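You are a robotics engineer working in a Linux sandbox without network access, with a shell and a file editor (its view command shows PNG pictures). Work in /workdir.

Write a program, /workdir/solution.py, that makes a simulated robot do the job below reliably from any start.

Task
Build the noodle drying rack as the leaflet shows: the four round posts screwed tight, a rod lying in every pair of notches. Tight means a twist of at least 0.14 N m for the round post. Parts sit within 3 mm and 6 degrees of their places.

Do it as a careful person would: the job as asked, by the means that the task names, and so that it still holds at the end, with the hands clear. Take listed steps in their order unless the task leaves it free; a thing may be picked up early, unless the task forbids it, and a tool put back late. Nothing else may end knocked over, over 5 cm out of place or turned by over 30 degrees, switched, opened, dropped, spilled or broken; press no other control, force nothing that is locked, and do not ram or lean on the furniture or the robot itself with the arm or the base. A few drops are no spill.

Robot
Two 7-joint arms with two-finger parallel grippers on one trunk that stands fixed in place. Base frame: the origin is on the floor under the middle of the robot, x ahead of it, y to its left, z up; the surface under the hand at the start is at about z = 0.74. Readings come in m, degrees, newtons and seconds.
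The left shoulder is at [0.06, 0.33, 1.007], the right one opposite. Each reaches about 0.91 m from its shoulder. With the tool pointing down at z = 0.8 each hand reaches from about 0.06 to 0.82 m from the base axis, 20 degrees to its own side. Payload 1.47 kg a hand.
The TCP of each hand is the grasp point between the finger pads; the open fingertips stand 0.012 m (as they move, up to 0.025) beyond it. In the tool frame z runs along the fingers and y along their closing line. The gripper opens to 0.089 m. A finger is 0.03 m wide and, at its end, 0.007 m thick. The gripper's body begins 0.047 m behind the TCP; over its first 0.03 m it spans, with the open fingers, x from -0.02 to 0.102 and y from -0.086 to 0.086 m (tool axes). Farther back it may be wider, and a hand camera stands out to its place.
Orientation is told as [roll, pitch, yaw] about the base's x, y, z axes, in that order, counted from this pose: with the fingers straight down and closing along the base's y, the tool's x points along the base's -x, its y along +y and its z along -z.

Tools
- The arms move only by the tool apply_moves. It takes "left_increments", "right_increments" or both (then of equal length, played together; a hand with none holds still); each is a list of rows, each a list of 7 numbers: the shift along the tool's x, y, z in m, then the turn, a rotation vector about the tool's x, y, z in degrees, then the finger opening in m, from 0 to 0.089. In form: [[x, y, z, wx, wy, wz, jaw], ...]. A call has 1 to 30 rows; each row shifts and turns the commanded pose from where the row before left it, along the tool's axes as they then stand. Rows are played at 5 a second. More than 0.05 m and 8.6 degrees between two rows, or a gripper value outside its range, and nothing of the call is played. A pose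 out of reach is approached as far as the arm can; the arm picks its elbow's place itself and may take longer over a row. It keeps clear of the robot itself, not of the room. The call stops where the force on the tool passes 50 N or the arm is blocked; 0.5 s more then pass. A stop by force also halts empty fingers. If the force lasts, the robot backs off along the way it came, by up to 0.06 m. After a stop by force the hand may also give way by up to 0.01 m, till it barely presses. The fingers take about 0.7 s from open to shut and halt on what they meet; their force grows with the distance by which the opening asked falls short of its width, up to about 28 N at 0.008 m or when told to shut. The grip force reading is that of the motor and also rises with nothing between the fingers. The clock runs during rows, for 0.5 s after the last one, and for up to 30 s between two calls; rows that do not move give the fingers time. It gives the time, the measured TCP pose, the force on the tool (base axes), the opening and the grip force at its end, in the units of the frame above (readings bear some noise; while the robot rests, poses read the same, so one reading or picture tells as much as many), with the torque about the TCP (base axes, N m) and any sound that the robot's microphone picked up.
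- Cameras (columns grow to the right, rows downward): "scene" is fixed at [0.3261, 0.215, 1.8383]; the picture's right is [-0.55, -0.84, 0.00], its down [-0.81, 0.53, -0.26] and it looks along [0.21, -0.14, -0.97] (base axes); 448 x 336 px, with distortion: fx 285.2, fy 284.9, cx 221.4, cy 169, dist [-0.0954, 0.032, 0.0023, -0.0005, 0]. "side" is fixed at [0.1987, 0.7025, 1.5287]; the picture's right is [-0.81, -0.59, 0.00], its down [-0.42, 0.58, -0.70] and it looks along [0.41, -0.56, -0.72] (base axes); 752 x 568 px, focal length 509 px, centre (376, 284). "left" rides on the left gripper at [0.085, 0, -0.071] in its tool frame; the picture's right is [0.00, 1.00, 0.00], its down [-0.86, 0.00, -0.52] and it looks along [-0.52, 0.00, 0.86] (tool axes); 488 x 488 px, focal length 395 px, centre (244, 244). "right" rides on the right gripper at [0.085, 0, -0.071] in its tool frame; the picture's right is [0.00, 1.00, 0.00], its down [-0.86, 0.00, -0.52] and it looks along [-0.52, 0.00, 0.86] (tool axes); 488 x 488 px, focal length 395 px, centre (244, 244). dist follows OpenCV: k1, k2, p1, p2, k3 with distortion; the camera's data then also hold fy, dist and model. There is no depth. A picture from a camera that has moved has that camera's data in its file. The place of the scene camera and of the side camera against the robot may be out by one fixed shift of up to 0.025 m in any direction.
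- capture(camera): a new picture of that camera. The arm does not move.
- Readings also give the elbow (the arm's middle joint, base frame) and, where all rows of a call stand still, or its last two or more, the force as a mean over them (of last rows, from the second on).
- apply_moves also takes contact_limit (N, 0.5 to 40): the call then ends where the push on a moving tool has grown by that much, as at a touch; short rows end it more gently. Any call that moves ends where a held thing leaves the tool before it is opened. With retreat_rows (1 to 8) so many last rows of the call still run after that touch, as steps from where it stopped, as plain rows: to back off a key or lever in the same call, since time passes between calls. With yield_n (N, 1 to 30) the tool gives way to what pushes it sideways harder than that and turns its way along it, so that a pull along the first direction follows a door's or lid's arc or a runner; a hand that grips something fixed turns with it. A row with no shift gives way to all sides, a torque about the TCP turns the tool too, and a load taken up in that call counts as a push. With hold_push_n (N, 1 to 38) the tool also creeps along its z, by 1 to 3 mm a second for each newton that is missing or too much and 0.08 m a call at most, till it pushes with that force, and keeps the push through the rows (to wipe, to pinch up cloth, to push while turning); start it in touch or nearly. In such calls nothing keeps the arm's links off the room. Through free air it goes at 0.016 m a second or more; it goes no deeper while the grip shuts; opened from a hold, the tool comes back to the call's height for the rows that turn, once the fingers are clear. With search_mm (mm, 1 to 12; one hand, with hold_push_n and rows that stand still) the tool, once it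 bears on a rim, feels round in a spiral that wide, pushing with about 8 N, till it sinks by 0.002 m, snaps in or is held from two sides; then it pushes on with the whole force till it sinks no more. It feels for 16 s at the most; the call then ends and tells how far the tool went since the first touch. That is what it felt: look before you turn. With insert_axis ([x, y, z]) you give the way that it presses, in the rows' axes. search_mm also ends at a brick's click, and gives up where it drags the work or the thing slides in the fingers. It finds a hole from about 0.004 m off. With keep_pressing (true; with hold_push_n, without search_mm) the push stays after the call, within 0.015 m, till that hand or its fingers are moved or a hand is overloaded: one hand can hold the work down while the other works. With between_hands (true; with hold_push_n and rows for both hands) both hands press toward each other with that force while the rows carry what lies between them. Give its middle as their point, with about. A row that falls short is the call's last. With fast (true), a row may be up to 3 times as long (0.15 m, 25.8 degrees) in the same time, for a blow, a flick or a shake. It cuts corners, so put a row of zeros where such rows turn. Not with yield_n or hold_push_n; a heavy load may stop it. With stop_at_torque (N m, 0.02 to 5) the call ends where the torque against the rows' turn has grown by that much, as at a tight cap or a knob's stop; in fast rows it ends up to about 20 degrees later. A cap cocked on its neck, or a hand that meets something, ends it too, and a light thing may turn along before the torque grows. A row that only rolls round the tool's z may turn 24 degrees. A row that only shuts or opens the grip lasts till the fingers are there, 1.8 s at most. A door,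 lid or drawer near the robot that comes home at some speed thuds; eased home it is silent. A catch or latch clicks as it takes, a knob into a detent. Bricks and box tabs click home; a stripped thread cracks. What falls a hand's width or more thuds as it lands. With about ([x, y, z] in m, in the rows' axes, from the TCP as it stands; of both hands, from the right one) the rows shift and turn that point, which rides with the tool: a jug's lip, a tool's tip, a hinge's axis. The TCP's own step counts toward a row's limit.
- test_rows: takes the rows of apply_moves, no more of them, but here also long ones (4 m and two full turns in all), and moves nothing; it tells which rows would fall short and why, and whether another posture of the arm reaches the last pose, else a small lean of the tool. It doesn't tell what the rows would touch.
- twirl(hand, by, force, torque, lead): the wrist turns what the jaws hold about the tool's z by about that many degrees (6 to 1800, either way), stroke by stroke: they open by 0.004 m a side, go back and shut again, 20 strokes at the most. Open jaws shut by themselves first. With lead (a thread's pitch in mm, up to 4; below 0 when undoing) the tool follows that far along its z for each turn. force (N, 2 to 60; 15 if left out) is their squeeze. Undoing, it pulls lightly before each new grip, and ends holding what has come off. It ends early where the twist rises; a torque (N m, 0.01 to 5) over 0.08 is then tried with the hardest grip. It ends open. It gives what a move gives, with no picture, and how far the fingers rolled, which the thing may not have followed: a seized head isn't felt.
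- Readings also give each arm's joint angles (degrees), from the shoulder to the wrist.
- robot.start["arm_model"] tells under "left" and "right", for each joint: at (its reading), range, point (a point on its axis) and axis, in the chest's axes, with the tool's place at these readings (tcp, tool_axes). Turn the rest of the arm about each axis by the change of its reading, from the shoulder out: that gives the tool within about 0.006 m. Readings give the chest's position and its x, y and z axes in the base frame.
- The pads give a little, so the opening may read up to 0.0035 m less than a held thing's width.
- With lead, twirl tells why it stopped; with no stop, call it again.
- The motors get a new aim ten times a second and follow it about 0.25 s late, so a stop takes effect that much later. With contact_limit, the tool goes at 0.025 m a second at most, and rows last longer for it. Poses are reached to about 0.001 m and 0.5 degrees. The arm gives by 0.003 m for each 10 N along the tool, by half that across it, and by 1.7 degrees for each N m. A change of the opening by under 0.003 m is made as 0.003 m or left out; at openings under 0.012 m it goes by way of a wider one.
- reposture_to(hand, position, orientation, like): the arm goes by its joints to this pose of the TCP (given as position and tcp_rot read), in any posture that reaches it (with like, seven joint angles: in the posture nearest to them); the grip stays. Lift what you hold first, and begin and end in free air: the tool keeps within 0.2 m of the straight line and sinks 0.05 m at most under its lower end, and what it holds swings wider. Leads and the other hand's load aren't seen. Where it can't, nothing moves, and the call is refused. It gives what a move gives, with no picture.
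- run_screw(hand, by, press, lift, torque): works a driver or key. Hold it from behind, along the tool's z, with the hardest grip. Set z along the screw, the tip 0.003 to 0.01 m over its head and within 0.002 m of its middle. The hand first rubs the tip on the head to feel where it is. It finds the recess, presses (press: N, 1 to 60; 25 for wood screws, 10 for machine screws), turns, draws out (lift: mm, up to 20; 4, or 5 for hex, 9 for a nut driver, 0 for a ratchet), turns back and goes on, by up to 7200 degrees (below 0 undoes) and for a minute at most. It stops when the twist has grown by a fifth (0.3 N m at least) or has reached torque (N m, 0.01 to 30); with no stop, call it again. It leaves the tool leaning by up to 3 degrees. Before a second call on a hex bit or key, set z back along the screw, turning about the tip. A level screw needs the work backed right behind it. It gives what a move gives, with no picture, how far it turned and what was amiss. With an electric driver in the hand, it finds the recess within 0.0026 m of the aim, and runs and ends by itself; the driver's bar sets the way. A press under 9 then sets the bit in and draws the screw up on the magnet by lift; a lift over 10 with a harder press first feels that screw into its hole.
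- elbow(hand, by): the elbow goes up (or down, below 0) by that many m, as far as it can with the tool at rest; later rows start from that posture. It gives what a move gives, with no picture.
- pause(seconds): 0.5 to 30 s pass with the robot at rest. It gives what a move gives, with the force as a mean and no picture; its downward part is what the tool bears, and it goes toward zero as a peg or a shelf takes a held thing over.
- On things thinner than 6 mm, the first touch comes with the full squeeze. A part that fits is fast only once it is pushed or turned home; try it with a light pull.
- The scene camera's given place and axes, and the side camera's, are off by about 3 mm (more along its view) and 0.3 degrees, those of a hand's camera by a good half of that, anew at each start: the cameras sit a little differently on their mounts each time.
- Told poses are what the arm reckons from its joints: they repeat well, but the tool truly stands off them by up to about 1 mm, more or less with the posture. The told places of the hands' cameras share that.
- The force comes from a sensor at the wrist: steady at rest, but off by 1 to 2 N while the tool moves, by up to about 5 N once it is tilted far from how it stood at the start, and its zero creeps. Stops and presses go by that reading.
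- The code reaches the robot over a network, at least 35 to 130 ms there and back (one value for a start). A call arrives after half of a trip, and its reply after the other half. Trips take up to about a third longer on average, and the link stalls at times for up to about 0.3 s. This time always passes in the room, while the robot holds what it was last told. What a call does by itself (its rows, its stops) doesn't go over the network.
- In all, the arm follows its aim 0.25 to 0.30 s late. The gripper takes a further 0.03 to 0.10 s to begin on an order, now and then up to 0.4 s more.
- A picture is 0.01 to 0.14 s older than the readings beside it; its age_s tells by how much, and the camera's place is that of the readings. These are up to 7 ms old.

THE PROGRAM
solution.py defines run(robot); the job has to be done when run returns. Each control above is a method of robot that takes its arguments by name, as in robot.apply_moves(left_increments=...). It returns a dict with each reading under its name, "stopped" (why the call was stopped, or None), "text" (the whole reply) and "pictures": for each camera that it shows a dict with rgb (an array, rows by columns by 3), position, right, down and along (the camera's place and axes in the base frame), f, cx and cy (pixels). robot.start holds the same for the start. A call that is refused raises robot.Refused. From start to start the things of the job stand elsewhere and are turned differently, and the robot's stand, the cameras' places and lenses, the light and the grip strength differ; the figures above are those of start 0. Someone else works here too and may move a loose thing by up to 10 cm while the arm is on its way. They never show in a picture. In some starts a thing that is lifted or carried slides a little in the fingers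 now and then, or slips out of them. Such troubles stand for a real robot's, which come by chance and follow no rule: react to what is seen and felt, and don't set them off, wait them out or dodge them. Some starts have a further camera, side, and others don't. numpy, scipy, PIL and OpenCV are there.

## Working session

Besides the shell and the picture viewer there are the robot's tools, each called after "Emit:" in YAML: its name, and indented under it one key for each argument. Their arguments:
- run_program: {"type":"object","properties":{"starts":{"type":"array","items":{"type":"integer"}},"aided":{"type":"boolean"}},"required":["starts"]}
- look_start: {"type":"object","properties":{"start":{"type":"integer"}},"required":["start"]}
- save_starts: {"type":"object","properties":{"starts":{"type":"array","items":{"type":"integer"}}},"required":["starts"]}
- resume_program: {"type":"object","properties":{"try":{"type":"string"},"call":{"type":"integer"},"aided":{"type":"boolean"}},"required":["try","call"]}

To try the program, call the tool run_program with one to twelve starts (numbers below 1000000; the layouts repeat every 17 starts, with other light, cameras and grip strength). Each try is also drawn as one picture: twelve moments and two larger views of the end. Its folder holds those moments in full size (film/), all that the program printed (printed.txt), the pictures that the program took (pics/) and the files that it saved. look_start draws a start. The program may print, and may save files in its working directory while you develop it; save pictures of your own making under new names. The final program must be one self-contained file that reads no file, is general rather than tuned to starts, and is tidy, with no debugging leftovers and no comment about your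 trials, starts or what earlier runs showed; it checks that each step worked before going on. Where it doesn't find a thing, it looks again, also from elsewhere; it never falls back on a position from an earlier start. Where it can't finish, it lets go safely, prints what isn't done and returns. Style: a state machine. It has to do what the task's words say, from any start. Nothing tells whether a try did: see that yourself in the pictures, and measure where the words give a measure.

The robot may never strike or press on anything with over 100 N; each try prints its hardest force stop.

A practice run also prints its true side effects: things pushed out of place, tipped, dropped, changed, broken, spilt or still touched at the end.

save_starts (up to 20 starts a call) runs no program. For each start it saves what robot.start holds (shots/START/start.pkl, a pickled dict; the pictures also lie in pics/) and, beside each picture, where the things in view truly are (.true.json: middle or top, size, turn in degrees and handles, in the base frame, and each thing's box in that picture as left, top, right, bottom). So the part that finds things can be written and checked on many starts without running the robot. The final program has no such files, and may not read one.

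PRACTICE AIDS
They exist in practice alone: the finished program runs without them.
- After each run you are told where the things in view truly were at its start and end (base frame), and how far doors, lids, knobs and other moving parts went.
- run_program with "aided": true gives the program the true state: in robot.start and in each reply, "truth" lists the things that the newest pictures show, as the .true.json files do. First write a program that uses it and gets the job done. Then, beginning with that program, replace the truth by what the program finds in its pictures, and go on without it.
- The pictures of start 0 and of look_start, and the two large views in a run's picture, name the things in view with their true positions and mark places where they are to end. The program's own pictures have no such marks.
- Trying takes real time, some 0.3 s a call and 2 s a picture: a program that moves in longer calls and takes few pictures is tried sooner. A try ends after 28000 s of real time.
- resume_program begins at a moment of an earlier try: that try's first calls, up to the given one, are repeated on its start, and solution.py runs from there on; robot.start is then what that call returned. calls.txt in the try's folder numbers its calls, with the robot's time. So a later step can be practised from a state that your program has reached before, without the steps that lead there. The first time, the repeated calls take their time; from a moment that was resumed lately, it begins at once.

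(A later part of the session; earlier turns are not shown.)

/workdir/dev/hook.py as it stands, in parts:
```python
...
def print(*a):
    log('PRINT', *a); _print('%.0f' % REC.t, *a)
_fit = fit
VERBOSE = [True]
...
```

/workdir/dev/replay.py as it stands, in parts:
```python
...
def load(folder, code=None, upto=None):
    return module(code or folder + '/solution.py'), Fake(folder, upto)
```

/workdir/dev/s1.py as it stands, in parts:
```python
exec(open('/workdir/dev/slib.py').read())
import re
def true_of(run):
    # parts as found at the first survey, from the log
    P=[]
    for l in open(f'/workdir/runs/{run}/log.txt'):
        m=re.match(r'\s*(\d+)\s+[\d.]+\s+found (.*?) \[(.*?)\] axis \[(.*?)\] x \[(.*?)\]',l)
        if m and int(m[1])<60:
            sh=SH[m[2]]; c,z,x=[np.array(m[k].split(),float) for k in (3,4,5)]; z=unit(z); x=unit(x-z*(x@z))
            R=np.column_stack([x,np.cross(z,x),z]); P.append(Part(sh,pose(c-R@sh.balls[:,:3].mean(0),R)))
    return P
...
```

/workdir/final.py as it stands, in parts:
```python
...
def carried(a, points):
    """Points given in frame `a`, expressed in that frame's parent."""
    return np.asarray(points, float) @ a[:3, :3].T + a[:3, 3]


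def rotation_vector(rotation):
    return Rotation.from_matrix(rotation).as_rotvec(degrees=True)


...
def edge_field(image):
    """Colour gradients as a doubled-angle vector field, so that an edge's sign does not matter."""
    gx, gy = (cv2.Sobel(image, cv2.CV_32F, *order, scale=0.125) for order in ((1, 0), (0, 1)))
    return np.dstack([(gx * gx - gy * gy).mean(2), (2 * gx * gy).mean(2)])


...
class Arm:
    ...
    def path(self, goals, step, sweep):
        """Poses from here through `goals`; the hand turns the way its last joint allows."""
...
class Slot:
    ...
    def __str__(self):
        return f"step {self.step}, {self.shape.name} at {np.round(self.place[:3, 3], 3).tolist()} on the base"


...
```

```bash
cd /workdir; cat > dev/r3.py <<'E'
import sys; sys.path.insert(0,'/workdir/dev')
import replay,pickle,numpy as np,io,contextlib,cv2,copy,inspect
run=sys.argv[1]; W=2.0
m,robot=replay.load('/workdir/runs/'+run,upto=int(sys.argv[2]) if len(sys.argv)>2 else None)
def alt(v):
    if not hasattr(v,'alt'):
        doubled = cv2.GaussianBlur(cv2.resize(v.colour, None, fx=2, fy=2, interpolation=cv2.INTER_CUBIC),(0,0),1.3)
        q=(doubled[...,0]-doubled[...,2])/(doubled[...,0]+doubled[...,2]+40); L=cv2.resize(v.light,None,fx=2,fy=2)
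        v.alt=4*(m.edge_field(doubled)+m.edge_field(np.dstack([q,q]))*(W*L[...,None])**2)
    w=copy.copy(v); w.field=v.alt; return w
OUT=[]; f0=m.fit
def fit(parts,views,others,frame,spread,*a,**k):
    f=f0(parts,views,others,frame,spread,*a,**k)
    if m.VERBOSE[0]:
        g=m._fit(parts,[alt(v) for v in views],others,frame,spread,*a,**k); c=frame[:3,3]
        fr=sys._getframe(1); who=fr.f_code.co_name+'<'+fr.f_back.f_code.co_name
        OUT.append((robot.i,who,parts[0].shape.name,f.score,g.score,(m.carried(f.motion,c)-c)*1000,(m.carried(g.motion,c)-c)*1000,m.rotation_vector(f.motion[:3,:3]),m.rotation_vector(g.motion[:3,:3])))
    return f
m.fit=fit
with contextlib.redirect_stdout(io.StringIO()): m.run(robot,dump=False)
pickle.dump(OUT,open(f'/tmp/alt_{run}.pkl','wb'))
E
(timeout 570 python3 dev/r3.py 022_start115 728) & (timeout 570 python3 dev/r3.py 022_start129); wait
cat > /tmp/b.py <<'E'
import pickle,numpy as np,sys,collections
np.set_printoptions(precision=2,suppress=True,linewidth=200)
for run in sys.argv[1:]:
    G=collections.defaultdict(list)
    for r in pickle.load(open(f'/tmp/alt_{run}.pkl','rb')): G[r[1],r[2]].append(r)
    for k,L in sorted(G.items()):
        s0,s1=np.array([r[3] for r in L]),np.array([r[4] for r in L]); d=np.array([r[6]-r[5] for r in L]); a=np.array([r[8]-r[7] for r in L])
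        print(f'{k[0]:32s}{k[1]:12s}{len(L):4d} score {s0.min():.2f}/{np.median(s0):.2f} -> {s1.min():.2f}/{np.median(s1):.2f}  d med',np.median(abs(d),0),'max',abs(d).max(0),'rot max',abs(a).max(0))
E
python3 /tmp/b.py 022_start115 022_start129
```

```text
calibrate<survey                base           2 score 0.77/0.80 -> 0.80/0.82  d med [0.02 0.01 0.  ] max [0.02 0.01 0.  ] rot max [0.   0.   0.01]
find_base<survey                base           6 score 0.25/0.27 -> 0.26/0.30  d med [0.21 0.37 0.  ] max [0.36 0.64 0.  ] rot max [0.   0.   0.09]
load_has_slid<carry             rail          12 score 0.65/0.68 -> 0.67/0.68  d med [0.04 0.   0.04] max [0.1  0.03 0.1 ] rot max [0.03 0.08 0.01]
load_has_slid<carry             round post    12 score 0.65/0.77 -> 0.59/0.77  d med [0.09 0.09 0.15] max [3.04 2.07 5.48] rot max [1.05 1.79 0.01]
load_has_slid<carry             square post   12 score 0.69/0.74 -> 0.73/0.76  d med [0.16 0.01 0.29] max [1.48 1.49 2.47] rot max [0.86 0.78 0.05]
locate<review                   rail           4 score 0.75/0.77 -> 0.77/0.77  d med [0.01 0.02 0.04] max [0.02 0.03 0.05] rot max [0.26 0.04 0.02]
locate<review                   rod           54 score 0.54/0.62 -> 0.56/0.64  d med [0.07 0.03 0.06] max [0.16 0.08 0.33] rot max [0.1  0.   0.04]
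locate<review                   round post     8 score 0.75/0.77 -> 0.76/0.78  d med [0.04 0.04 0.1 ] max [0.08 0.06 0.41] rot max [0.23 0.14 0.  ]
locate<review                   square post    4 score 0.67/0.75 -> 0.69/0.74  d med [0.05 0.04 0.08] max [0.1  0.09 0.7 ] rot max [0.31 0.15 0.08]
locate<take_stock               square post    7 score 0.12/0.21 -> 0.13/0.22  d med [0.27 0.11 0.02] max [1.63 2.38 1.03] rot max [0.24 0.79 0.71]
measure<approach                rod           11 score 0.53/0.62 -> 0.66/0.79  d med [0.07 0.04 0.05] max [0.83 0.08 0.96] rot max [0.02 0.12 0.06]
measure<check                   rail          20 score 0.43/0.59 -> 0.46/0.60  d med [0.04 0.01 0.08] max [4.43 0.12 0.5 ] rot max [0.02 0.36 0.04]
measure<check                   rod           11 score 0.69/0.75 -> 0.71/0.76  d med [0.02 0.06 0.02] max [0.04 0.09 0.08] rot max [0.02 0.   0.02]
measure<check                   round post     8 score 0.65/0.79 -> 0.68/0.82  d med [0.07 0.03 0.05] max [0.14 0.05 0.1 ] rot max [0.02 0.05 0.  ]
measure<check                   square post    4 score 0.58/0.81 -> 0.66/0.82  d med [0.1  0.02 0.11] max [0.15 0.06 0.15] rot max [0.03 0.12 0.07]
measure<follow_with_eye         rail          40 score 0.35/0.59 -> 0.36/0.59  d med [0.07 0.01 0.08] max [4.73 0.06 0.34] rot max [0.09 0.36 0.08]
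measure<follow_with_eye         rod           22 score 0.65/0.81 -> 0.79/0.87  d med [0.01 0.03 0.16] max [0.42 0.12 0.35] rot max [0.08 0.04 0.03]
measure<follow_with_eye         round post     8 score 0.81/0.85 -> 0.85/0.87  d med [0.1  0.02 0.09] max [0.15 0.14 0.13] rot max [0.03 0.07 0.  ]
measure<follow_with_eye         square post    8 score 0.76/0.81 -> 0.78/0.80  d med [0.15 0.02 0.19] max [0.66 0.06 0.4 ] rot max [0.06 0.41 0.46]
measure<tighten                 round post     4 score 0.69/0.84 -> 0.73/0.86  d med [0.07 0.03 0.05] max [0.09 0.04 0.09] rot max [0.02 0.01 0.  ]
sight_rack<carry                base          19 score 0.48/0.64 -> 0.50/0.66  d med [0.02 0.02 0.03] max [0.14 0.12 0.11] rot max [0.   0.   0.04]
sight_rack<refit_rack           base          17 score 0.55/0.63 -> 0.57/0.65  d med [0.02 0.01 0.04] max [0.06 0.03 0.14] rot max [0.   0.   0.02]
calibrate<survey                base           2 score 0.74/0.74 -> 0.74/0.75  d med [0.05 0.02 0.  ] max [0.05 0.02 0.  ] rot max [0.   0.   0.01]
find_base<shift_base            base           6 score 0.15/0.34 -> 0.16/0.36  d med [0.04 0.06 0.  ] max [0.22 1.33 0.  ] rot max [0.   0.   0.02]
find_base<survey                base           6 score 0.25/0.29 -> 0.25/0.29  d med [0.19 0.17 0.  ] max [0.26 1.41 0.  ] rot max [0.   0.   0.41]
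load_has_slid<carry             rail          12 score 0.49/0.66 -> 0.48/0.67  d med [0.07 0.01 0.05] max [0.11 0.08 0.74] rot max [0.15 0.79 0.07]
load_has_slid<carry             round post    12 score 0.72/0.81 -> 0.71/0.85  d med [0.05 0.03 0.05] max [0.06 0.06 0.13] rot max [0.02 0.07 0.  ]
load_has_slid<carry             square post   21 score 0.10/0.66 -> 0.11/0.61  d med [0.17 0.03 0.36] max [12.92  2.29  7.83] rot max [ 1.43 11.78  0.07]
locate<review                   rail           4 score 0.77/0.78 -> 0.79/0.80  d med [0.   0.03 0.05] max [0.01 0.04 0.09] rot max [0.32 0.07 0.03]
locate<review                   rod           84 score 0.60/0.64 -> 0.62/0.68  d med [0.06 0.07 0.1 ] max [0.15 0.36 0.47] rot max [0.15 0.02 0.05]
locate<review                   round post     4 score 0.77/0.79 -> 0.79/0.82  d med [0.04 0.04 0.11] max [0.08 0.06 0.24] rot max [0.11 0.1  0.  ]
locate<review                   square post   14 score 0.63/0.64 -> 0.66/0.67  d med [0.04 0.04 0.08] max [0.09 0.18 0.54] rot max [0.2  0.07 0.45]
locate<take_stock               rail           5 score 0.09/0.77 -> 0.10/0.76  d med [0.04 0.03 0.11] max [0.88 0.78 1.3 ] rot max [1.19 0.67 0.47]
locate<take_stock               rod           32 score 0.52/0.58 -> 0.71/0.74  d med [0.07 0.12 0.14] max [0.74 0.2  1.23] rot max [0.   0.86 0.08]
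locate<take_stock               round post     4 score 0.87/0.87 -> 0.89/0.89  d med [0.02 0.06 0.07] max [0.05 0.08 0.5 ] rot max [0.14 0.12 0.  ]
locate<take_stock               square post    4 score 0.11/0.12 -> 0.11/0.13  d med [0.18 0.06 0.49] max [0.93 0.75 1.73] rot max [0.86 0.45 0.13]
measure<approach                rod           10 score 0.55/0.58 -> 0.70/0.80  d med [0.03 0.09 0.03] max [0.1  0.32 0.12] rot max [0.01 0.04 0.13]
measure<check                   rail          20 score 0.47/0.58 -> 0.48/0.60  d med [0.05 0.01 0.08] max [4.48 0.56 1.36] rot max [0.07 0.33 0.09]
measure<check                   rod           10 score 0.71/0.74 -> 0.73/0.76  d med [0.02 0.04 0.02] max [0.03 0.12 0.06] rot max [0.01 0.   0.02]
measure<check                   round post     8 score 0.49/0.77 -> 0.55/0.80  d med [0.05 0.02 0.04] max [0.14 0.13 0.16] rot max [0.02 0.06 0.  ]
measure<check                   square post    4 score 0.65/0.77 -> 0.69/0.81  d med [0.07 0.01 0.07] max [0.11 0.05 0.1 ] rot max [0.08 0.09 0.13]
measure<follow_with_eye         rail          50 score 0.33/0.59 -> 0.36/0.61  d med [0.03 0.02 0.05] max [2.01 0.16 1.39] rot max [0.07 0.57 0.16]
measure<follow_with_eye         rod           20 score 0.69/0.79 -> 0.74/0.88  d med [0.01 0.05 0.08] max [0.45 0.12 0.29] rot max [0.03 0.08 0.04]
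measure<follow_with_eye         round post     8 score 0.87/0.89 -> 0.89/0.90  d med [0.09 0.   0.13] max [0.15 0.02 0.21] rot max [0.01 0.05 0.01]
measure<follow_with_eye         square post    8 score 0.79/0.81 -> 0.80/0.82  d med [0.12 0.04 0.11] max [0.26 0.07 0.57] rot max [0.07 0.32 0.62]
measure<tighten                 round post     4 score 0.74/0.77 -> 0.76/0.81  d med [0.07 0.03 0.05] max [0.09 0.04 0.08] rot max [0.02 0.06 0.  ]
sight_rack<carry                base          21 score 0.55/0.67 -> 0.56/0.74  d med [0.03 0.02 0.02] max [0.11 0.14 0.26] rot max [0.   0.   0.07]
sight_rack<refit_rack           base          22 score 0.54/0.60 -> 0.55/0.62  d med [0.03 0.01 0.05] max [0.29 0.12 0.22] rot max [0.   0.   0.01]
```

```bash
cd /workdir; grep -n "PRINT\|APPROACH\|plan \|twist\|TIGHTEN\|INSPECT" runs/022_start130/log.txt | sed -e 's/on the base//' | cut -c1-190 | sed -n 22,90p
```

```text
456: 254   510.6     plan left [0.6562 0.344  0.7626] cost 3.6 lean [-0.  0.] [ 0.0055 -0.0906] grip [0.    0.    0.014] CARRY
488: 274   551.9 INSPECT left step 4, rod at [0.0, 0.051, 0.117] 
513: 283   559.6 APPROACH left step 4, rod at [0.0, -0.017, 0.117] 
514: 283   559.6     plan left [0.5791 0.0297 0.882 ] cost 0.8 lean [-0.  0.] [-0.  0.] grip [0.    0.    0.014] ADJUST
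538: 297   578.3 INSPECT left step 4, rod at [0.0, -0.017, 0.117] 
563: 306   586.4 APPROACH left step 4, rod at [0.0, -0.051, 0.117] 
564: 306   586.4     plan left [0.6133 0.0309 0.8817] cost 0.8 lean [-0.  0.] [-0.  0.] grip [0.    0.    0.014] ADJUST
588: 321   604.7 APPROACH left step 4, rod at [0.0, 0.017, 0.117] 
589: 321   604.7     plan left [0.545  0.0275 0.8826] cost 0.7 lean [-0.  0.] [-0.  0.] grip [0.    0.    0.014] ADJUST
613: 335   624.0 INSPECT left step 4, rod at [0.0, 0.017, 0.117] 
642: 346   642.3 APPROACH right step 5, round post at [-0.125, -0.085, 0.111] 
643: 346   642.3     plan right [ 0.7393 -0.1908  0.8123] cost 3.0 lean [ 7.9958 -0.3216] [7.5861 2.3745] grip [-0.0109  0.      0.0922] CARRY
670: 360   669.8 TIGHTEN right step 5, round post at [-0.125, -0.085, 0.111] 
729: 416   810.7     twist 0.180
737: 421   814.6 APPROACH right step 5, round post at [0.125, -0.085, 0.111] 
738: 421   814.6     plan right [ 0.7394 -0.2506  0.8125] cost 7.3 lean [21.9632  1.275 ] [17.7168 13.2806] grip [-0.0298 -0.      0.0872] CARRY
766: 436   845.1 TIGHTEN right step 5, round post at [0.125, -0.085, 0.111] 
855: 522  1019.1     twist 0.214
863: 527  1023.1 APPROACH right step 5, round post at [0.125, 0.085, 0.111] 
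864: 527  1023.1     plan right [ 0.7393 -0.3104  0.8118] cost 4.0 lean [8.0023 0.0582] [5.3444 5.7971] grip [-0.0108  0.      0.0923] CARRY
892: 542  1057.4 TIGHTEN right step 5, round post at [0.125, 0.085, 0.111] 
951: 598  1198.0     twist 0.170
978: 623  1234.5     twist 0.161
986: 628  1238.6 APPROACH right step 5, round post at [-0.125, 0.085, 0.111] 
987: 628  1238.6     plan right [ 0.7392 -0.3704  0.8119] cost 4.0 lean [ 7.9397 -0.9861] [7.1655 3.4155] grip [-0.0109 -0.      0.0922] CARRY
1014: 642  1267.7 TIGHTEN right step 5, round post at [-0.125, 0.085, 0.111] 
1073: 698  1410.3     twist 0.170
1100: 723  1446.4     twist 0.161
1108: 727  1450.4 INSPECT right step 5, round post at [-0.125, 0.085, 0.111] 
1140: 737  1461.5 APPROACH right step 4, rod at [0.0, 0.051, 0.117] 
1141: 737  1461.5     plan right [0.5096 0.025  0.8843] cost 0.7 lean [-0.  0.] [-0.  0.] grip [0.    0.    0.014] ADJUST
1165: 751  1482.7 INSPECT right step 4, rod at [0.0, 0.051, 0.117] 
1197: 761  1493.0 APPROACH right step 6, rail at [0.125, 0.0, 0.206] 
1198: 761  1493.0     plan right [ 0.5973 -0.3103  0.7609] cost 5.7 lean [ 8.     -0.0615] [8.116  0.4773] grip [ 0.0319 -0.      0.0316] CARRY
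1239: 778  1530.4 APPROACH right step 6, rail at [-0.125, 0.0, 0.206] 
1240: 778  1530.4     plan right [ 0.5972 -0.3702  0.7605] cost 3.4 lean [-0.0008 -0.5329] [0.0959 0.0055] grip [-0.      0.      0.0265] CARRY
1279: 792  1562.0 INSPECT right step 6, rail at [-0.125, 0.0, 0.206] 
1307: 800  1569.5 PRINT step 4, rod at [0.0, -0.051, 0.117] : not seated
1311: 803  1577.3 APPROACH left step 4, rod at [0.0, -0.051, 0.117] 
1312: 803  1577.3     plan left [0.6098 0.0323 0.8872] cost 1.1 lean [-0.  0.] [-0.0321  0.5429] grip [0.    0.    0.014] CARRY
1344: 824  1618.8 APPROACH left step 4, rod at [0.0, -0.017, 0.117] 
1345: 824  1618.8     plan left [0.5782 0.0293 0.884 ] cost 0.8 lean [-0.  0.] [-0.  0.] grip [0.    0.    0.014] ADJUST
1369: 839  1638.9 APPROACH left step 4, rod at [0.0, 0.017, 0.117] 
1370: 839  1638.9     plan left [0.5444 0.027  0.8846] cost 0.7 lean [-0.  0.] [-0.  0.] grip [0.    0.    0.014] ADJUST
1394: 854  1659.4 APPROACH left step 4, rod at [0.0, 0.051, 0.117] 
1395: 854  1659.4     plan left [0.5098 0.0268 0.8867] cost 0.7 lean [-0.  0.] [-0.  0.] grip [0.    0.    0.014] ADJUST
1418: 868  1679.4 INSPECT left step 4, rod at [0.0, 0.051, 0.117] 
1430: 876  1687.7 PRINT step 6, rail at [-0.125, 0.0, 0.206] : not seated
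1450: 879  1695.3 APPROACH right step 4, rod at [0.0, 0.017, 0.117] 
1451: 879  1695.3     plan right [0.5439 0.0234 0.8838] cost 1.1 lean [-0.  0.] [-0.  0.] grip [0.    0.    0.014] ADJUST
1476: 895  1718.4 APPROACH right step 4, rod at [0.0, 0.051, 0.117] 
1477: 895  1718.4     plan right [0.5097 0.0186 0.8838] cost 0.8 lean [-0.  0.] [-0.  0.] grip [0.    0.    0.014] ADJUST
1501: 909  1738.3 INSPECT right step 4, rod at [0.0, 0.051, 0.117] 
1533: 918  1746.7 APPROACH right step 6, rail at [-0.125, 0.0, 0.206] 
1534: 918  1746.7     plan right [ 0.5666 -0.0935  0.9832] cost 0.1 lean [ 0.1299 -0.8709] [0.4269 0.025 ] grip [-0.0001  0.      0.0265] CARRY
1563: 929  1784.7 PRINT step 6, rail at [-0.125, 0.0, 0.206] : it does not go in
1587: 939  1803.2 INSPECT right step 6, rail at [-0.125, 0.0, 0.206] 
1614: 948  1811.5 PRINT step 4, rod at [0.0, -0.051, 0.117] : not seated
1618: 951  1818.5 APPROACH left step 4, rod at [0.0, -0.051, 0.117] 
1619: 951  1818.5     plan left [0.6092 0.0394 0.884 ] cost 1.1 lean [-0.  0.] [0.0005 0.0439] grip [0.    0.    0.014] CARRY
1637: 963  1836.2 PRINT stopped while trying to take the part: the fingers did not close on the part
1739:1000  1886.9 PRINT step 4, rod at [0.0, -0.051, 0.117] : no way to get a part there
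1814:1037  1959.9 PRINT step 4, rod at [0.0, -0.051, 0.117] : no way to get a part there
1886:1075  2037.3 PRINT step 4, rod at [0.0, -0.051, 0.117] : no way to get a part there
1964:1114  2124.9 PRINT not done: step 4, rod at [0.0, -0.051, 0.117]  is missing
```

View /workdir/runs/022_start130/film.png

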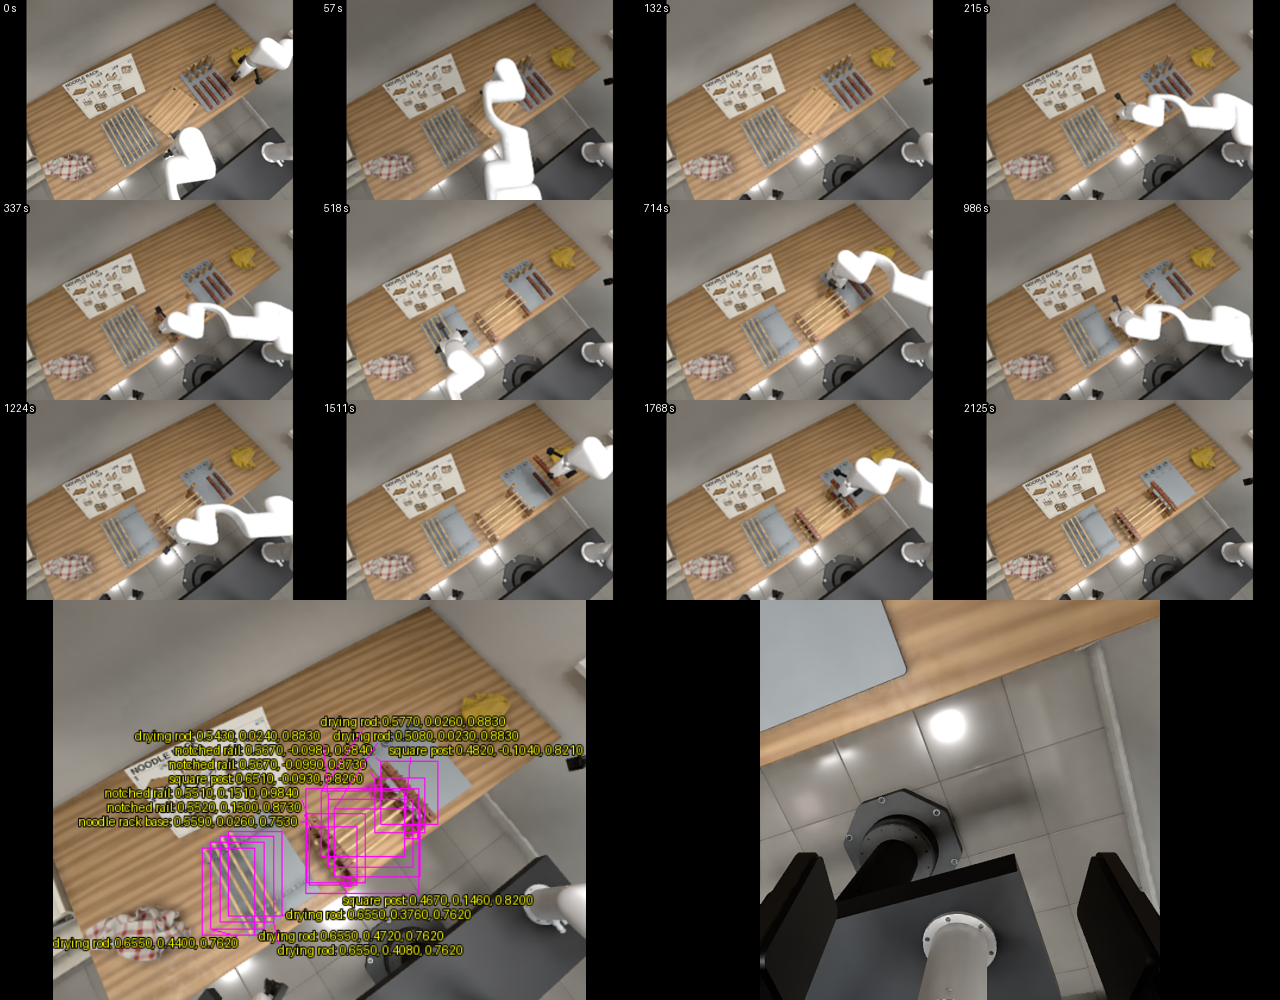

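```bash
cd /workdir; grep "fit base" runs/022_start130/log.txt | cut -c1-150| sed -n '7,9p'; dev/lg 022_start130 274 284 150 | grep -v " l \| r "; dev/lg 022_start130 727 737 150 | grep -v " l \| r "; dev/lg 022_start130 792 803 150 | grep -v " l \| r "
```

```text
  41    72.1       fit base 1 views 9 score 0.81 1778 at [0.6318 0.0436 0.766 ] d [ 1.1 -0.8  0. ] [ 0.  0. -0.]
  51    98.0       fit base 1 views 9 score 0.74 1444 at [0.6329 0.0429 0.766 ] d [-0.9 -0.5  0. ] [ 0.   0.  -0.1]
  56   138.3       fit base 1 views 1 score 0.67 75 at [0.6319 0.0424 0.753 ] d [1.2 0.4 0.1] [0. 0. 0.]
 274 551.9 fit rod 1 views 1 score 0.75 146 at [0.5096 0.0236 0.883 ] d [1.6 0.4 0.2] [0.1 0. 0. ]
 274 551.9 CHOOSE left step 4 rod at [0.0 0.051 0.117]
 274 551.9 INSPECT left step 4 rod at [0.0 0.051 0.117]
 282 559.6 fit base 11 views 4 score 0.52 6596 at [0.5603 0.0265 0.753 ] d [ 1. 0.1 -0.3] [ 0. 0. -0.1]
 282 559.6 fit rod 1 views 4 score 0.66 724 at [0.5106 0.0237 0.883 ] d [0.7 1.1 0.9] [ 0.1 0. -0. ]
 282 559.6 fit rod 1 views 4 score 0.66 725 at [0.5113 0.0249 0.8839] d [0. 0. 0.] [0. 0. 0.]
 282 559.6 fit rod 1 views 4 score 0.66 724 at [0.5113 0.0249 0.8839] d [0. 0. 0.] [-0. -0. -0.]
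 282 559.6 fit rod 1 views 4 score 0.66 724 at [0.5113 0.0249 0.8839] d [0. 0. 0.] [-0. -0. -0.]
 282 559.6 fit rod 1 views 4 score 0.63 744 at [0.5445 0.0257 0.883 ] d [ 0.3 1.7 -0.4] [-0.5 -0. 0. ]
 282 559.6 fit rod 1 views 4 score 0.63 745 at [0.5449 0.0273 0.8826] d [-0. 0. -0.] [0. 0. 0.]
 282 559.6 fit rod 1 views 4 score 0.63 748 at [0.5449 0.0273 0.8826] d [-0. 0.1 -0.1] [-0.1 -0. -0. ]
 282 559.6 fit rod 1 views 4 score 0.63 748 at [0.5449 0.0273 0.8826] d [-0. 0.1 -0. ] [-0.1 -0. -0. ]
 282 559.6 fit rod 1 views 4 score 0.68 750 at [0.5785 0.0276 0.883 ] d [ 0.7 2.1 -1. ] [-0.1 -0. -0. ]
 282 559.6 fit rod 1 views 4 score 0.68 749 at [0.5791 0.0297 0.882 ] d [ 0. 0. -0.] [0. 0. 0.]
 282 559.6 fit rod 1 views 4 score 0.60 656 at [0.6124 0.0296 0.883 ] d [ 0.8 1.3 -1.4] [0.4 0. 0.1]
 282 559.6 fit rod 1 views 4 score 0.61 657 at [0.6132 0.0309 0.8816] d [ 0.1 0. -0.1] [0. 0. 0.]
 282 559.6 fit rod 1 views 4 score 0.60 654 at [0.6132 0.031 0.8815] d [ 0. 0.1 -0.1] [-0.1 -0. -0. ]
 282 559.6 fit rod 1 views 4 score 0.61 654 at [0.6132 0.031 0.8815] d [ 0. 0. -0.1] [-0. -0. -0.]
 282 559.6 CHOOSE left step 4 rod at [0.0 0.051 0.117]
 283 559.6 APPROACH left step 4 rod at [0.0 -0.017 0.117]
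 283 559.6 plan left [0.5791 0.0297 0.882 ] cost 0.8 lean [-0. 0.] [-0. 0.] grip [0. 0. 0.014] ADJUST
 727 1450.4 fit round post 1 views 1 score 0.67 84 at [ 0.4831 -0.1031 0.94 ] d [0. 2.6 0.1] [-0.2 0.4 -0. ]
 727 1450.4 CHOOSE right step 5 round post at [-0.125 0.085 0.111]
 727 1450.4 INSPECT right step 5 round post at [-0.125 0.085 0.111]
 729 1455.4 reposture right [0.4274 -0.0497 1.2092] [0.2 28.3 -161.8] [34.3 -20.6 6.4 107.6 -9.2 66.8 24.3] 
 736 1461.5 fit base 15 views 4 score 0.54 8712 at [0.5607 0.0266 0.753 ] d [-1.3 -0.4 -0.3] [0. 0. 0.1]
 736 1461.5 fit round post 1 views 4 score 0.78 254 at [0.4671 0.1459 0.94 ] d [-0.3 -0.2 -0.1] [-0. -0. -0.]
 736 1461.5 fit round post 1 views 4 score 0.75 267 at [0.6368 0.1561 0.94 ] d [-0.4 -1. 0.5] [-0.2 0. -0. ]
 736 1461.5 fit round post 1 views 4 score 0.68 263 at [ 0.482 -0.1037 0.94 ] d [0.7 3.4 1.7] [-0.9 0.4 -0. ]
 736 1461.5 fit round post 1 views 4 score 0.75 287 at [ 0.6517 -0.0935 0.94 ] d [0. 3. 0.2] [-1.1 0.4 -0. ]
 736 1461.5 fit rod 1 views 4 score 0.64 876 at [0.5095 0.0243 0.8841] d [0.1 0.6 0.2] [-0.4 -0. -0.2]
 736 1461.5 fit rod 1 views 4 score 0.64 876 at [0.5096 0.0249 0.8843] d [0. 0. 0.] [0. 0. 0.]
 736 1461.5 fit rod 1 views 4 score 0.64 876 at [0.5096 0.0249 0.8843] d [-0. 0.1 0. ] [-0.1 -0. 0. ]
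 736 1461.5 fit rod 1 views 4 score 0.64 876 at [0.5096 0.025 0.8843] d [0. 0. 0.] [-0. -0. 0.]
 736 1461.5 fit rod 1 views 4 score 0.61 872 at [0.5435 0.0247 0.8825] d [0.3 1. 1.5] [-0. -0. -0.1]
 736 1461.5 fit rod 1 views 4 score 0.61 872 at [0.5438 0.0257 0.884 ] d [0. 0. 0.1] [0. 0. 0.]
 736 1461.5 fit rod 1 views 4 score 0.61 872 at [0.5438 0.0257 0.8841] d [-0. 0. 0.1] [-0.1 -0. -0. ]
 736 1461.5 fit rod 1 views 4 score 0.61 872 at [0.5438 0.0257 0.8841] d [-0. 0. 0.] [-0. -0. 0.]
 736 1461.5 fit rod 1 views 4 score 0.59 891 at [0.5776 0.0276 0.8822] d [0. 0.4 1.3] [ 0.1 0. -0.2]
 736 1461.5 fit rod 1 views 4 score 0.59 891 at [0.5777 0.028 0.8835] d [-0. -0. 0.1] [0. 0. 0.]
 736 1461.5 fit rod 1 views 4 score 0.59 891 at [0.5777 0.028 0.8835] d [-0. -0. 0.] [ 0. 0. -0.]
 736 1461.5 fit rod 1 views 4 score 0.59 891 at [0.5777 0.028 0.8836] d [0. 0. 0.] [-0. -0. 0.]
 736 1461.5 fit rod 1 views 4 score 0.52 935 at [0.6119 0.0293 0.8815] d [-0.6 0.6 1.7] [-0.2 -0. -0.1]
 736 1461.5 fit rod 1 views 4 score 0.52 935 at [0.6112 0.0298 0.8832] d [0. 0. 0.1] [0. 0. 0.]
 736 1461.5 fit rod 1 views 4 score 0.52 935 at [0.6112 0.0298 0.8833] d [-0. 0.1 0.1] [-0.1 -0. -0. ]
 736 1461.5 fit rod 1 views 4 score 0.52 935 at [0.6112 0.0298 0.8833] d [-0. 0.1 0.1] [-0.1 -0. -0. ]
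 736 1461.5 CHOOSE right step 5 round post at [-0.125 0.085 0.111]
 737 1461.5 APPROACH right step 4 rod at [0.0 0.051 0.117]
 737 1461.5 plan right [0.5096 0.025 0.8843] cost 0.7 lean [-0. 0.] [-0. 0.] grip [0. 0. 0.014] ADJUST
 792 1562.0 fit rail 1 views 1 score 0.76 345 at [ 0.5672 -0.095 0.9834] d [-0.7 -0.2 0.9] [-0.2 0.3 0.2]
 792 1562.0 fit rail 1 views 1 score 0.58 365 at [ 0.5326 -0.0973 0.9844] d [ 0.1 -0. 0.2] [-0.1 -0.1 -0. ]
 792 1562.0 fit rail 1 views 1 score 0.48 353 at [ 0.5496 -0.0963 0.9843] d [-3.6 -0.3 0.3] [-0.1 -0.1 0. ]
 792 1562.0 fit rail 1 views 1 score 0.49 319 at [ 0.5835 -0.0942 0.9842] d [ 0.9 -0. 0.2] [-0.1 0.1 -0.1]
 792 1562.0 fit rail 1 views 1 score 0.67 292 at [ 0.6005 -0.0931 0.9841] d [ 0.1 -0.1 0.1] [-0.1 0.1 -0.1]
 792 1562.0 CHOOSE right step 6 rail at [-0.125 0.0 0.206]
 792 1562.0 INSPECT right step 6 rail at [-0.125 0.0 0.206]
 800 1569.5 fit base 17 views 4 score 0.60 9335 at [0.5592 0.0257 0.753 ] d [-0.5 -0.5 0.9] [ 0. 0. -0.1]
 800 1569.5 fit rail 1 views 4 score 0.74 1447 at [0.5516 0.15 0.9834] d [0.2 0.2 0.9] [0.6 0.1 0.5]
 800 1569.5 fit rail 1 views 4 score 0.74 1156 at [ 0.5664 -0.0955 0.9834] d [-0.3 -0.4 0.7] [-1. -0. 0.3]
 800 1569.5 fit rod 1 views 4 score 0.63 653 at [0.5083 0.0234 0.8839] d [0.1 0.5 1. ] [0. 0. 0.1]
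 800 1569.5 fit rod 1 views 4 score 0.63 649 at [0.5085 0.0239 0.8849] d [-0.1 1.8 0.7] [0. 0. 0.]
 800 1569.5 fit rod 1 views 4 score 0.63 649 at [0.5085 0.0239 0.8849] d [-0. 2. 1.8] [-0. -0. -0.]
 800 1569.5 fit rod 1 views 4 score 0.64 648 at [0.5085 0.0259 0.8867] d [0. 0.1 0. ] [-0.1 -0. 0. ]
 800 1569.5 fit rod 1 views 4 score 0.62 647 at [0.5431 0.0251 0.8839] d [-0.1 0.9 0.7] [-0.2 -0. 0.1]
 800 1569.5 fit rod 1 views 4 score 0.62 646 at [0.543 0.0261 0.8846] d [-0. 0.2 -0.1] [0. 0. 0.]
 800 1569.5 fit rod 1 views 4 score 0.62 645 at [0.543 0.0262 0.8846] d [-0. 0.3 -0.1] [-0.3 -0. -0. ]
 800 1569.5 fit rod 1 views 4 score 0.62 645 at [0.543 0.0262 0.8846] d [-0. 0.2 -0.1] [-0.2 -0. -0. ]
 800 1569.5 fit rod 1 views 4 score 0.59 669 at [0.5769 0.0274 0.8833] d [0. 0.8 0.6] [-0.2 -0. 0. ]
 800 1569.5 fit rod 1 views 4 score 0.59 670 at [0.577 0.0282 0.884 ] d [-0. 0. 0.] [0. 0. 0.]
 800 1569.5 fit rod 1 views 4 score 0.59 670 at [0.577 0.0282 0.884 ] d [-0. 0.3 0. ] [-0.3 -0. -0. ]
 800 1569.5 fit rod 1 views 4 score 0.60 671 at [0.577 0.0282 0.884 ] d [-0. 0.2 0. ] [-0.2 -0. -0. ]
 800 1569.5 fit rod 1 views 4 score 0.51 707 at [0.6105 0.0292 0.8833] d [-0.1 1.2 0.9] [-0.1 -0. 0. ]
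 800 1569.5 fit rod 1 views 4 score 0.51 708 at [0.6104 0.0304 0.8842] d [0. 0. 0.1] [0. 0. 0.]
 800 1569.5 fit rod 1 views 4 score 0.51 706 at [0.6104 0.0305 0.8843] d [-0.5 1.7 2.8] [-0. -0. -0.]
 800 1569.5 fit rod 1 views 4 score 0.51 706 at [0.6098 0.0322 0.8871] d [-0. 0.1 0.2] [-0.1 -0. -0. ]
 800 1569.5 PRINT step 4 rod at [0.0 -0.051 0.117]: not seated
 800 1569.5 CHOOSE right step 6 rail at [-0.125 0.0 0.206]
 802 1577.3 reposture right [0.3624 -0.47 1.1105] [-5.2 14.2 159.5] [-26.5 -39.0 -2.3 131.3 5.9 74.4 -9.6] 
 803 1577.3 APPROACH left step 4 rod at [0.0 -0.051 0.117]
 803 1577.3 plan left [0.6098 0.0323 0.8872] cost 1.1 lean [-0. 0.] [-0.0321 0.5429] grip [0. 0. 0.014] CARRY
```

```bash
cd /workdir; dev/lg 022_start130 751 761 150 | grep -v " l \| r " | grep -v "fit rod"; dev/lg 022_start130 868 876 150 | grep -v " l \| r "| grep -v "fit rod";  dev/lg 022_start130 918 948 170 | grep -v "fit rod"; echo; for r in runs/019_start* runs/022_start*; do echo -n "$r: "; grep "fit round post 1 views 4" $r/log.txt | head -4 | sed -e 's/.* d //' | tr '\n' ' ' | sed -e 's/  */ /g'; echo; done
```

```text
 751 1482.7 CHOOSE right step 4 rod at [0.0 0.051 0.117]
 751 1482.7 INSPECT right step 4 rod at [0.0 0.051 0.117]
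 755 1489.0 reposture right [0.4275 0.0741 1.212] [-0.1 27.9 -157.1] [43.4 -3.1 9.3 89.7 -13.8 69.2 32.0] 
 760 1493.0 fit base 15 views 4 score 0.60 8710 at [0.5596 0.0262 0.753 ] d [-0.4 -0.5 -0.4] [ 0. 0. -0.1]
 760 1493.0 fit round post 1 views 4 score 0.77 260 at [0.467 0.1455 0.94 ] d [-0.2 0.2 -0. ] [ 0. 0.1 -0. ]
 760 1493.0 fit round post 1 views 4 score 0.77 262 at [0.6367 0.1555 0.94 ] d [-0.4 -0.3 0.2] [-0.2 -0.1 -0. ]
 760 1493.0 fit round post 1 views 4 score 0.68 262 at [ 0.4823 -0.1007 0.9416] d [-0.1 -0.7 -0.1] [ 0.1 -0.1 0. ]
 760 1493.0 fit round post 1 views 4 score 0.78 276 at [ 0.6514 -0.0911 0.9402] d [-0.1 -0.6 -0. ] [ 0.1 -0.1 0. ]
 760 1493.0 CHOOSE right step 4 rod at [0.0 0.051 0.117]
 761 1493.0 APPROACH right step 6 rail at [0.125 0.0 0.206]
 761 1493.0 plan right [ 0.5973 -0.3103 0.7609] cost 5.7 lean [ 8. -0.0615] [8.116 0.4773] grip [ 0.0319 -0. 0.0316] CARRY
 868 1679.4 INSPECT left step 4 rod at [0.0 0.051 0.117]
 876 1687.7 fit base 17 views 4 score 0.52 9574 at [0.5604 0.0261 0.753 ] d [-0.2 0.3 -0.6] [ 0. 0. -0.1]
 876 1687.7 fit rail 1 views 4 score 0.78 1167 at [0.5527 0.1514 0.9842] d [-0.2 0.5 -1.2] [-0.1 -0.1 0.3]
 876 1687.7 fit rail 1 views 4 score 0.75 1440 at [ 0.5682 -0.0947 0.9841] d [-0.2 2.5 -0.9] [0.1 0.4 4.9]
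 876 1687.7 PRINT step 6 rail at [-0.125 0.0 0.206]: not seated
 876 1687.7 fit round post 1 views 4 score 0.76 177 at [ 0.4836 -0.1002 0.9416] d [-0.9 -3.3 -1.2] [ 0.6 -0.5 0. ]
 876 1687.7 fit round post 1 views 4 score 0.75 93 at [ 0.6527 -0.0902 0.9402] d [-0.7 -2.7 0. ] [ 0.8 -0.2 -0. ]
 876 1687.7 CHOOSE left step 4 rod at [0.0 0.051 0.117]
 918 1746.7 APPROACH right step 6 rail at [-0.125 0.0 0.206]
 918 1746.7 plan right [ 0.5666 -0.0935 0.9832] cost 0.1 lean [ 0.1299 -0.8709] [0.4269 0.025 ] grip [-0.0001 0. 0.0265] CARRY
 919 1750.7 r 5 p [0.5668 -0.0933 1.0682] [0.9 -0.3 -171.4] F [0.1 -0.3 -0.8] T [0.06 0.03 0.01] w 0.0348 j [19 8 18] 
 920 1750.7 fit rail 1 views 1 score 0.75 344 at [ 0.5666 -0.0935 0.9832] d [0.2 1.2 0.6] [ 0.2 -0. 0.2]
 920 1750.7 fit rail 1 views 1 score 0.58 363 at [ 0.5332 -0.0974 0.984 ] d [0.1 0. 0.2] [ 0.1 -0.1 0. ]
 920 1750.7 fit rail 1 views 1 score 0.48 347 at [ 0.55 -0.0948 0.9839] d [ 0.8 0.1 -0.1] [ 0. -0.1 0. ]
 920 1750.7 fit rail 1 views 1 score 0.53 319 at [ 0.5836 -0.0897 0.9836] d [3.9 0.7 0. ] [-0. 0. -0.]
 920 1750.7 fit rail 1 views 1 score 0.67 290 at [ 0.6004 -0.0871 0.9835] d [0. 0. 0.1] [0.1 0.2 0. ]
 920 1750.7 GRASP right step 6 rail at [-0.125 0.0 0.206]
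 921 1755.4 r 19 p [0.5663 -0.092 0.9992] [0.5 0.1 -171.5] F [-0.1 -0.2 -0.1] T [0.04 0.0 0.01] w 0.0348 j [19 8 18] cl4.0 
 922 1755.4 fit rail 1 views 1 score 0.66 259 at [ 0.5668 -0.0923 0.9838] d [ 0.3 -0.1 0.3] [ 0.2 -0.1 -0. ]
 922 1755.4 fit rail 1 views 1 score 0.57 222 at [ 0.5335 -0.0975 0.9842] d [-0. 0. -0.] [ 0.1 -0. -0. ]
 922 1755.4 fit rail 1 views 1 score 0.49 221 at [ 0.5503 -0.095 0.9841] d [-0.1 0.1 0.5] [-0. 0.3 -0. ]
 922 1755.4 fit rail 1 views 1 score 0.40 283 at [ 0.5839 -0.0898 0.984 ] d [-0.5 -0. -0. ] [-0.1 0.5 0. ]
 922 1755.4 fit rail 1 views 1 score 0.57 275 at [ 0.6007 -0.0872 0.9839] d [0. 0. 0.] [ 0.1 0.1 -0.1]
 923 1756.8 r 1 p [0.5663 -0.092 0.9992] [0.5 0.1 -171.5] F [-0.2 -0.3 -0.1] T [0.04 0.0 0.01] w 0.022 j [19 8 18] 
 924 1758.0 r 3 p [0.566 -0.0923 1.0338] [0.5 0.1 -171.4] F [0.2 0.0 -1.0] T [0.01 0.04 0.01] w 0.022 j [19 8 18] 
 924 1758.0 CARRY right step 6 rail at [-0.125 0.0 0.206]
 925 1760.0 r 7 p [0.5939 -0.0534 1.0878] [0.1 0.5 -176.6] F [0.0 0.2 -0.5] T [-0.03 0.0 0.0] w 0.022 j [23 8 26] 
 926 1760.0 fit base 16 views 1 score 0.51 552 at [ 0.5671 -0.0956 0.972 ] d [0.8 0.1 0.2] [0. 0. 0.2]
 926 1760.0 fit rail 1 views 1 score 0.68 216 at [ 0.594 -0.0534 1.0738] d [-0.6 0.6 -0.1] [-0.1 0.2 -0.1]
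 926 1760.0 fit rail 1 views 1 score 0.68 216 at [ 0.594 -0.0534 1.0738] d [-0.3 0.6 4.2] [ 0. -0. -0.1]
 926 1760.0 fit rail 1 views 1 score 0.68 214 at [ 0.594 -0.0534 1.0738] d [-0.6 0.6 3.9] [-0.1 0.2 -0.1]
 926 1760.0 SEAT right step 6 rail at [-0.125 0.0 0.206]
 927 1765.5 r 23 p [0.5682 -0.0956 1.0286] [0.1 0.5 -176.6] F [-0.1 0.2 -0.7] T [-0.02 -0.01 0.01] w 0.022 j [19 7 23] cl8.0 
 928 1767.5 r 18 p [0.5679 -0.0952 1.0232] [0.1 0.6 -176.7] F [0.2 -0.3 0.1] T [0.05 -0.01 0.0] w 0.022 j [19 7 23] cl8.0 TOUCH 7
 929 1784.7 r 5 p [0.5678 -0.0954 1.0225] [-0.1 0.8 -176.2] F [-1.5 -0.1 7.2] T [0.01 -0.01 -0.23] w 0.022 j [19 7 22] {'hold_push_n': 8.0 'search_mm': 4} ['the right too
 929 1784.7 PRINT step 6 rail at [-0.125 0.0 0.206]: it does not go in
 930 1785.9 r 3 p [0.5678 -0.0967 1.0504] [0.0 0.2 -176.7] F [0.1 0.0 -1.2] T [0.0 0.03 0.01] w 0.022 j [19 7 23] 
 931 1786.7 r 1 p [0.5676 -0.095 1.0576] [-0.1 0.9 -176.2] F [0.1 0.0 -1.4] T [0.02 0.03 0.01] w 0.022 j [19 8 22] 
 931 1786.7 CARRY right step 6 rail at [-0.125 0.0 0.206]
 932 1788.5 r 6 p [0.5994 -0.1342 1.0883] [-0.4 0.6 -176.6] F [0.4 0.1 -0.4] T [0.01 0.06 0.01] w 0.022 j [16 6 18] 
 933 1788.5 fit base 16 views 1 score 0.72 305 at [ 0.5671 -0.0956 0.972 ] d [ 0.2 -2.9 -0.5] [ 0. 0. -0.]
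 933 1788.5 fit rail 1 views 1 score 0.66 212 at [ 0.5995 -0.1341 1.0743] d [-0. 0.2 0.6] [-0.2 0.5 -0.3]
 933 1788.5 fit rail 1 views 1 score 0.66 212 at [ 0.5995 -0.1341 1.0743] d [0. 0.3 4.6] [-0.2 0.5 -0.3]
 933 1788.5 fit rail 1 views 1 score 0.68 208 at [ 0.5995 -0.1341 1.0743] d [-0. 0.3 4.6] [-0.2 0.6 -0.3]
 933 1788.5 SEAT right step 6 rail at [-0.125 0.0 0.206]
 934 1794.5 r 26 p [0.5668 -0.0992 1.0279] [-0.4 1.3 -176.6] F [0.3 -0.3 -1.1] T [0.05 0.05 0.02] w 0.022 j [18 7 22] cl8.0 
 935 1799.1 r 19 p [0.5667 -0.0993 0.9979] [-0.3 1.3 -176.6] F [-0.2 0.1 0.4] T [-0.04 -0.02 0.01] w 0.022 j [18 7 22] cl8.0 TOUCH 19
 936 1800.5 r 3 p [0.5667 -0.0993 0.998] [-0.3 1.3 -176.6] F [0.1 0.2 -0.5] T [-0.01 0.03 0.01] w 0.0352 j [18 7 22] 
 937 1801.8 r 4 p [0.5656 -0.0989 1.028] [-0.4 1.3 -176.6] F [0.2 0.0 -0.2] T [0.02 0.04 0.01] w 0.0352 j [18 8 22] 
 938 1803.2 r 4 p [0.5663 -0.0992 1.073] [-0.4 1.3 -176.6] F [0.5 0.0 -0.4] T [0.02 0.07 0.01] w 0.0352 j [18 8 22] 
 938 1803.2 CHECK right step 6 rail at [-0.125 0.0 0.206]
 939 1803.2 fit rail 1 views 1 score 0.75 343 at [ 0.5671 -0.0956 0.9834] d [ 0.2 -3.4 0.6] [-0.1 0.2 0.1]
 939 1803.2 fit rail 1 views 1 score 0.57 364 at [ 0.5334 -0.101 0.9841] d [-0. -0. 0.1] [-0.1 0.1 -0. ]
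 939 1803.2 fit rail 1 views 1 score 0.46 358 at [ 0.5503 -0.1 0.9841] d [-1. -0.1 -0. ] [-0.1 0.3 0.1]
 939 1803.2 fit rail 1 views 1 score 0.47 321 at [ 0.5843 -0.098 0.9839] d [-1. -0.1 -0.4] [ 0. 0.1 -0. ]
 939 1803.2 fit rail 1 views 1 score 0.68 284 at [ 0.6012 -0.0969 0.9838] d [ 0. -0. 0.] [-0. 0.1 0. ]
 939 1803.2 CHOOSE right step 6 rail at [-0.125 0.0 0.206]
 939 1803.2 INSPECT right step 6 rail at [-0.125 0.0 0.206]
 940 1805.4 r 6 p [0.4257 -0.0514 1.2122] [0.1 28.0 -161.9] F [0.2 0.2 0.4] T [-0.02 0.06 0.0] w 0.0887 j [24 14 21] 
 942 1807.1 r 4 p [0.4266 0.0728 1.2117] [0.0 27.7 -157.2] F [0.1 0.1 -0.2] T [0.01 0.0 0.01] w 0.0887 j [27 25 31] 
 943 1808.3 reposture right [0.4268 0.0726 1.212] [-0.1 27.8 -157.2] [44.3 -3.3 8.3 89.8 -13.8 69.4 32.0] 
 945 1810.0 r 4 p [0.5536 0.0751 1.2118] [0.2 27.9 -160.7] F [0.3 0.2 0.0] T [-0.02 0.06 0.0] w 0.0887 j [40 5 26] 
 947 1811.5 r 4 p [0.5517 -0.0491 1.2112] [0.0 28.0 -165.9] F [-0.2 0.2 -0.4] T [-0.01 -0.05 -0.02] w 0.0887 j [32 1 21] 
 948 1811.5 fit base 17 views 4 score 0.58 9400 at [0.559 0.0251 0.753 ] d [-0. -0.3 0.5] [ 0. 0. -0.1]
 948 1811.5 fit rail 1 views 4 score 0.76 1408 at [0.5515 0.1504 0.9833] d [0.1 0.2 0.4] [ 0. -0.2 0. ]
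 948 1811.5 fit rail 1 views 4 score 0.75 1145 at [ 0.5669 -0.0959 0.9834] d [-0.1 -3.5 1. ] [-0.7 0.2 0.1]
 948 1811.5 PRINT step 4 rod at [0.0 -0.051 0.117]: not seated
 948 1811.5 CHOOSE right step 6 rail at [-0.125 0.0 0.206]

runs/019_start104: [ 0.3 -0.4 0.3] [ 0.2 0.1 -0. ] [-0. -0. 0.1] [0. 0. 0.] [-0. -0. 0.1] [ 0.1 -0. -0. ] [-0. -0. 0.] [ 0.1 0. -0. ] 
runs/019_start105: [0.5 0.4 0.6] [ 0. -0.1 0. ] [-0. 0.1 0.5] [-0. -0. 0.] [0.5 0. 0.5] [ 0.1 -0.1 0. ] [-0.7 -0.3 1. ] [ 0.2 -0.1 -0. ] 
runs/019_start106: [ 1.4 0.4 -1.2] [-0.3 -0.2 0. ] [ 0.4 0.1 -5.1] [0. 0. 0.] [0. 0.2 1. ] [ 0.3 -0.1 0. ] [-0.1 0.1 0.4] [0. 0. 0.] 
runs/019_start108: [-0.5 -0. -0.4] [ 0. -0. -0.] [-0.5 0.1 -0.4] [-0.1 0.1 0. ] [-0.2 0. 0.2] [-0. 0.1 0. ] [-0.6 0.1 0.2] [ 0.1 -0. -0. ] 
runs/019_start109: [-0.6 1. 0.5] [-0.2 -0.2 0. ] [-0.3 0.6 0.9] [-0.3 -0.3 -0. ] [-1.1 0.5 1.2] [ 0.2 -0.3 0. ] [-1.4 -0. 1.3] [-0.1 -0.4 0. ] 
runs/019_start110: 
runs/019_start112: 
runs/019_start113: [0.3 0.3 0.1] [ 0. -0.3 0. ] [0.5 1.5 1.9] [-0.4 -0.1 -0. ] [-0.3 -0.1 -0. ] [ 0.2 -0.1 0. ] [-0.5 -0.6 0.8] [ 0.1 0. -0. ] 
runs/022_start114: [-0.9 0.9 -0.3] [0.1 0.2 0. ] [-0.4 1.1 -0.7] [-0.2 0. 0. ] [-1. 0.5 -0.1] [ 0.2 -0. -0. ] [-0.9 0.4 -0. ] [ 0.1 -0. -0. ] 
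runs/022_start115: [-0.7 0.3 -0.2] [ 0. -0.2 0. ] [-1. 0.5 0.2] [-0.1 -0.1 0. ] [-0.6 0.3 0.1] [ 0.1 -0.1 0. ] [-0.7 0.6 0.4] [ 0.1 -0.1 0. ] 
runs/022_start116: 
runs/022_start117: [-0.3 -0.4 0.4] [ 0. -0.2 0. ] [-0.5 0.3 -0.4] [ 0.1 -0.2 -0. ] [-0.3 0.2 -0.5] [ 0.1 -0.1 -0. ] [-0.4 0.5 0.4] [ 0. -0.1 -0. ] 
runs/022_start118: [-1.2 0.4 1.9] [ 0.2 -0. 0. ] [-0.1 0.6 0.7] [ 0.2 -0.1 0. ] [-0.7 -0.3 -0.1] [ 0.1 -0. 0. ] [-0.4 0.1 0.4] [0.1 0. 0. ] 
runs/022_start125: [-0.5 0.3 0.8] [ 0.3 -0. -0. ] [-0.7 -0. 1.4] [ 0.2 -0.1 -0. ] [-0.1 -0.3 -0.1] [ 0.4 -0. -0. ] [-0.4 -0.6 -0.2] [ 0.6 -0.1 -0. ] 
runs/022_start127: [-0.1 0.7 -0.3] [ 0. 0.1 -0. ] [-0.8 0.2 0.3] [ 0.3 0.1 -0. ] [-0.1 0.4 0.8] [-0.1 0.2 0. ] [-0.5 0.2 0.1] [ 0.2 0.2 -0. ] 
runs/022_start129: [ 0.4 0.3 -0.1] [-0.2 -0.2 0. ] [-0.1 0.1 0.7] [-0.2 -0.2 0. ] [0.4 0.2 1.1] [ 0.1 -0.1 -0. ] [0.3 0.1 0.7] [ 0. -0.1 0. ] 
runs/022_start130: [-0.3 -0.2 -0.1] [-0. -0. -0.] [-0.4 -1. 0.5] [-0.2 0. -0. ] [0.7 3.4 1.7] [-0.9 0.4 -0. ] [0. 3. 0.2] [-1.1 0.4 -0. ] 
```

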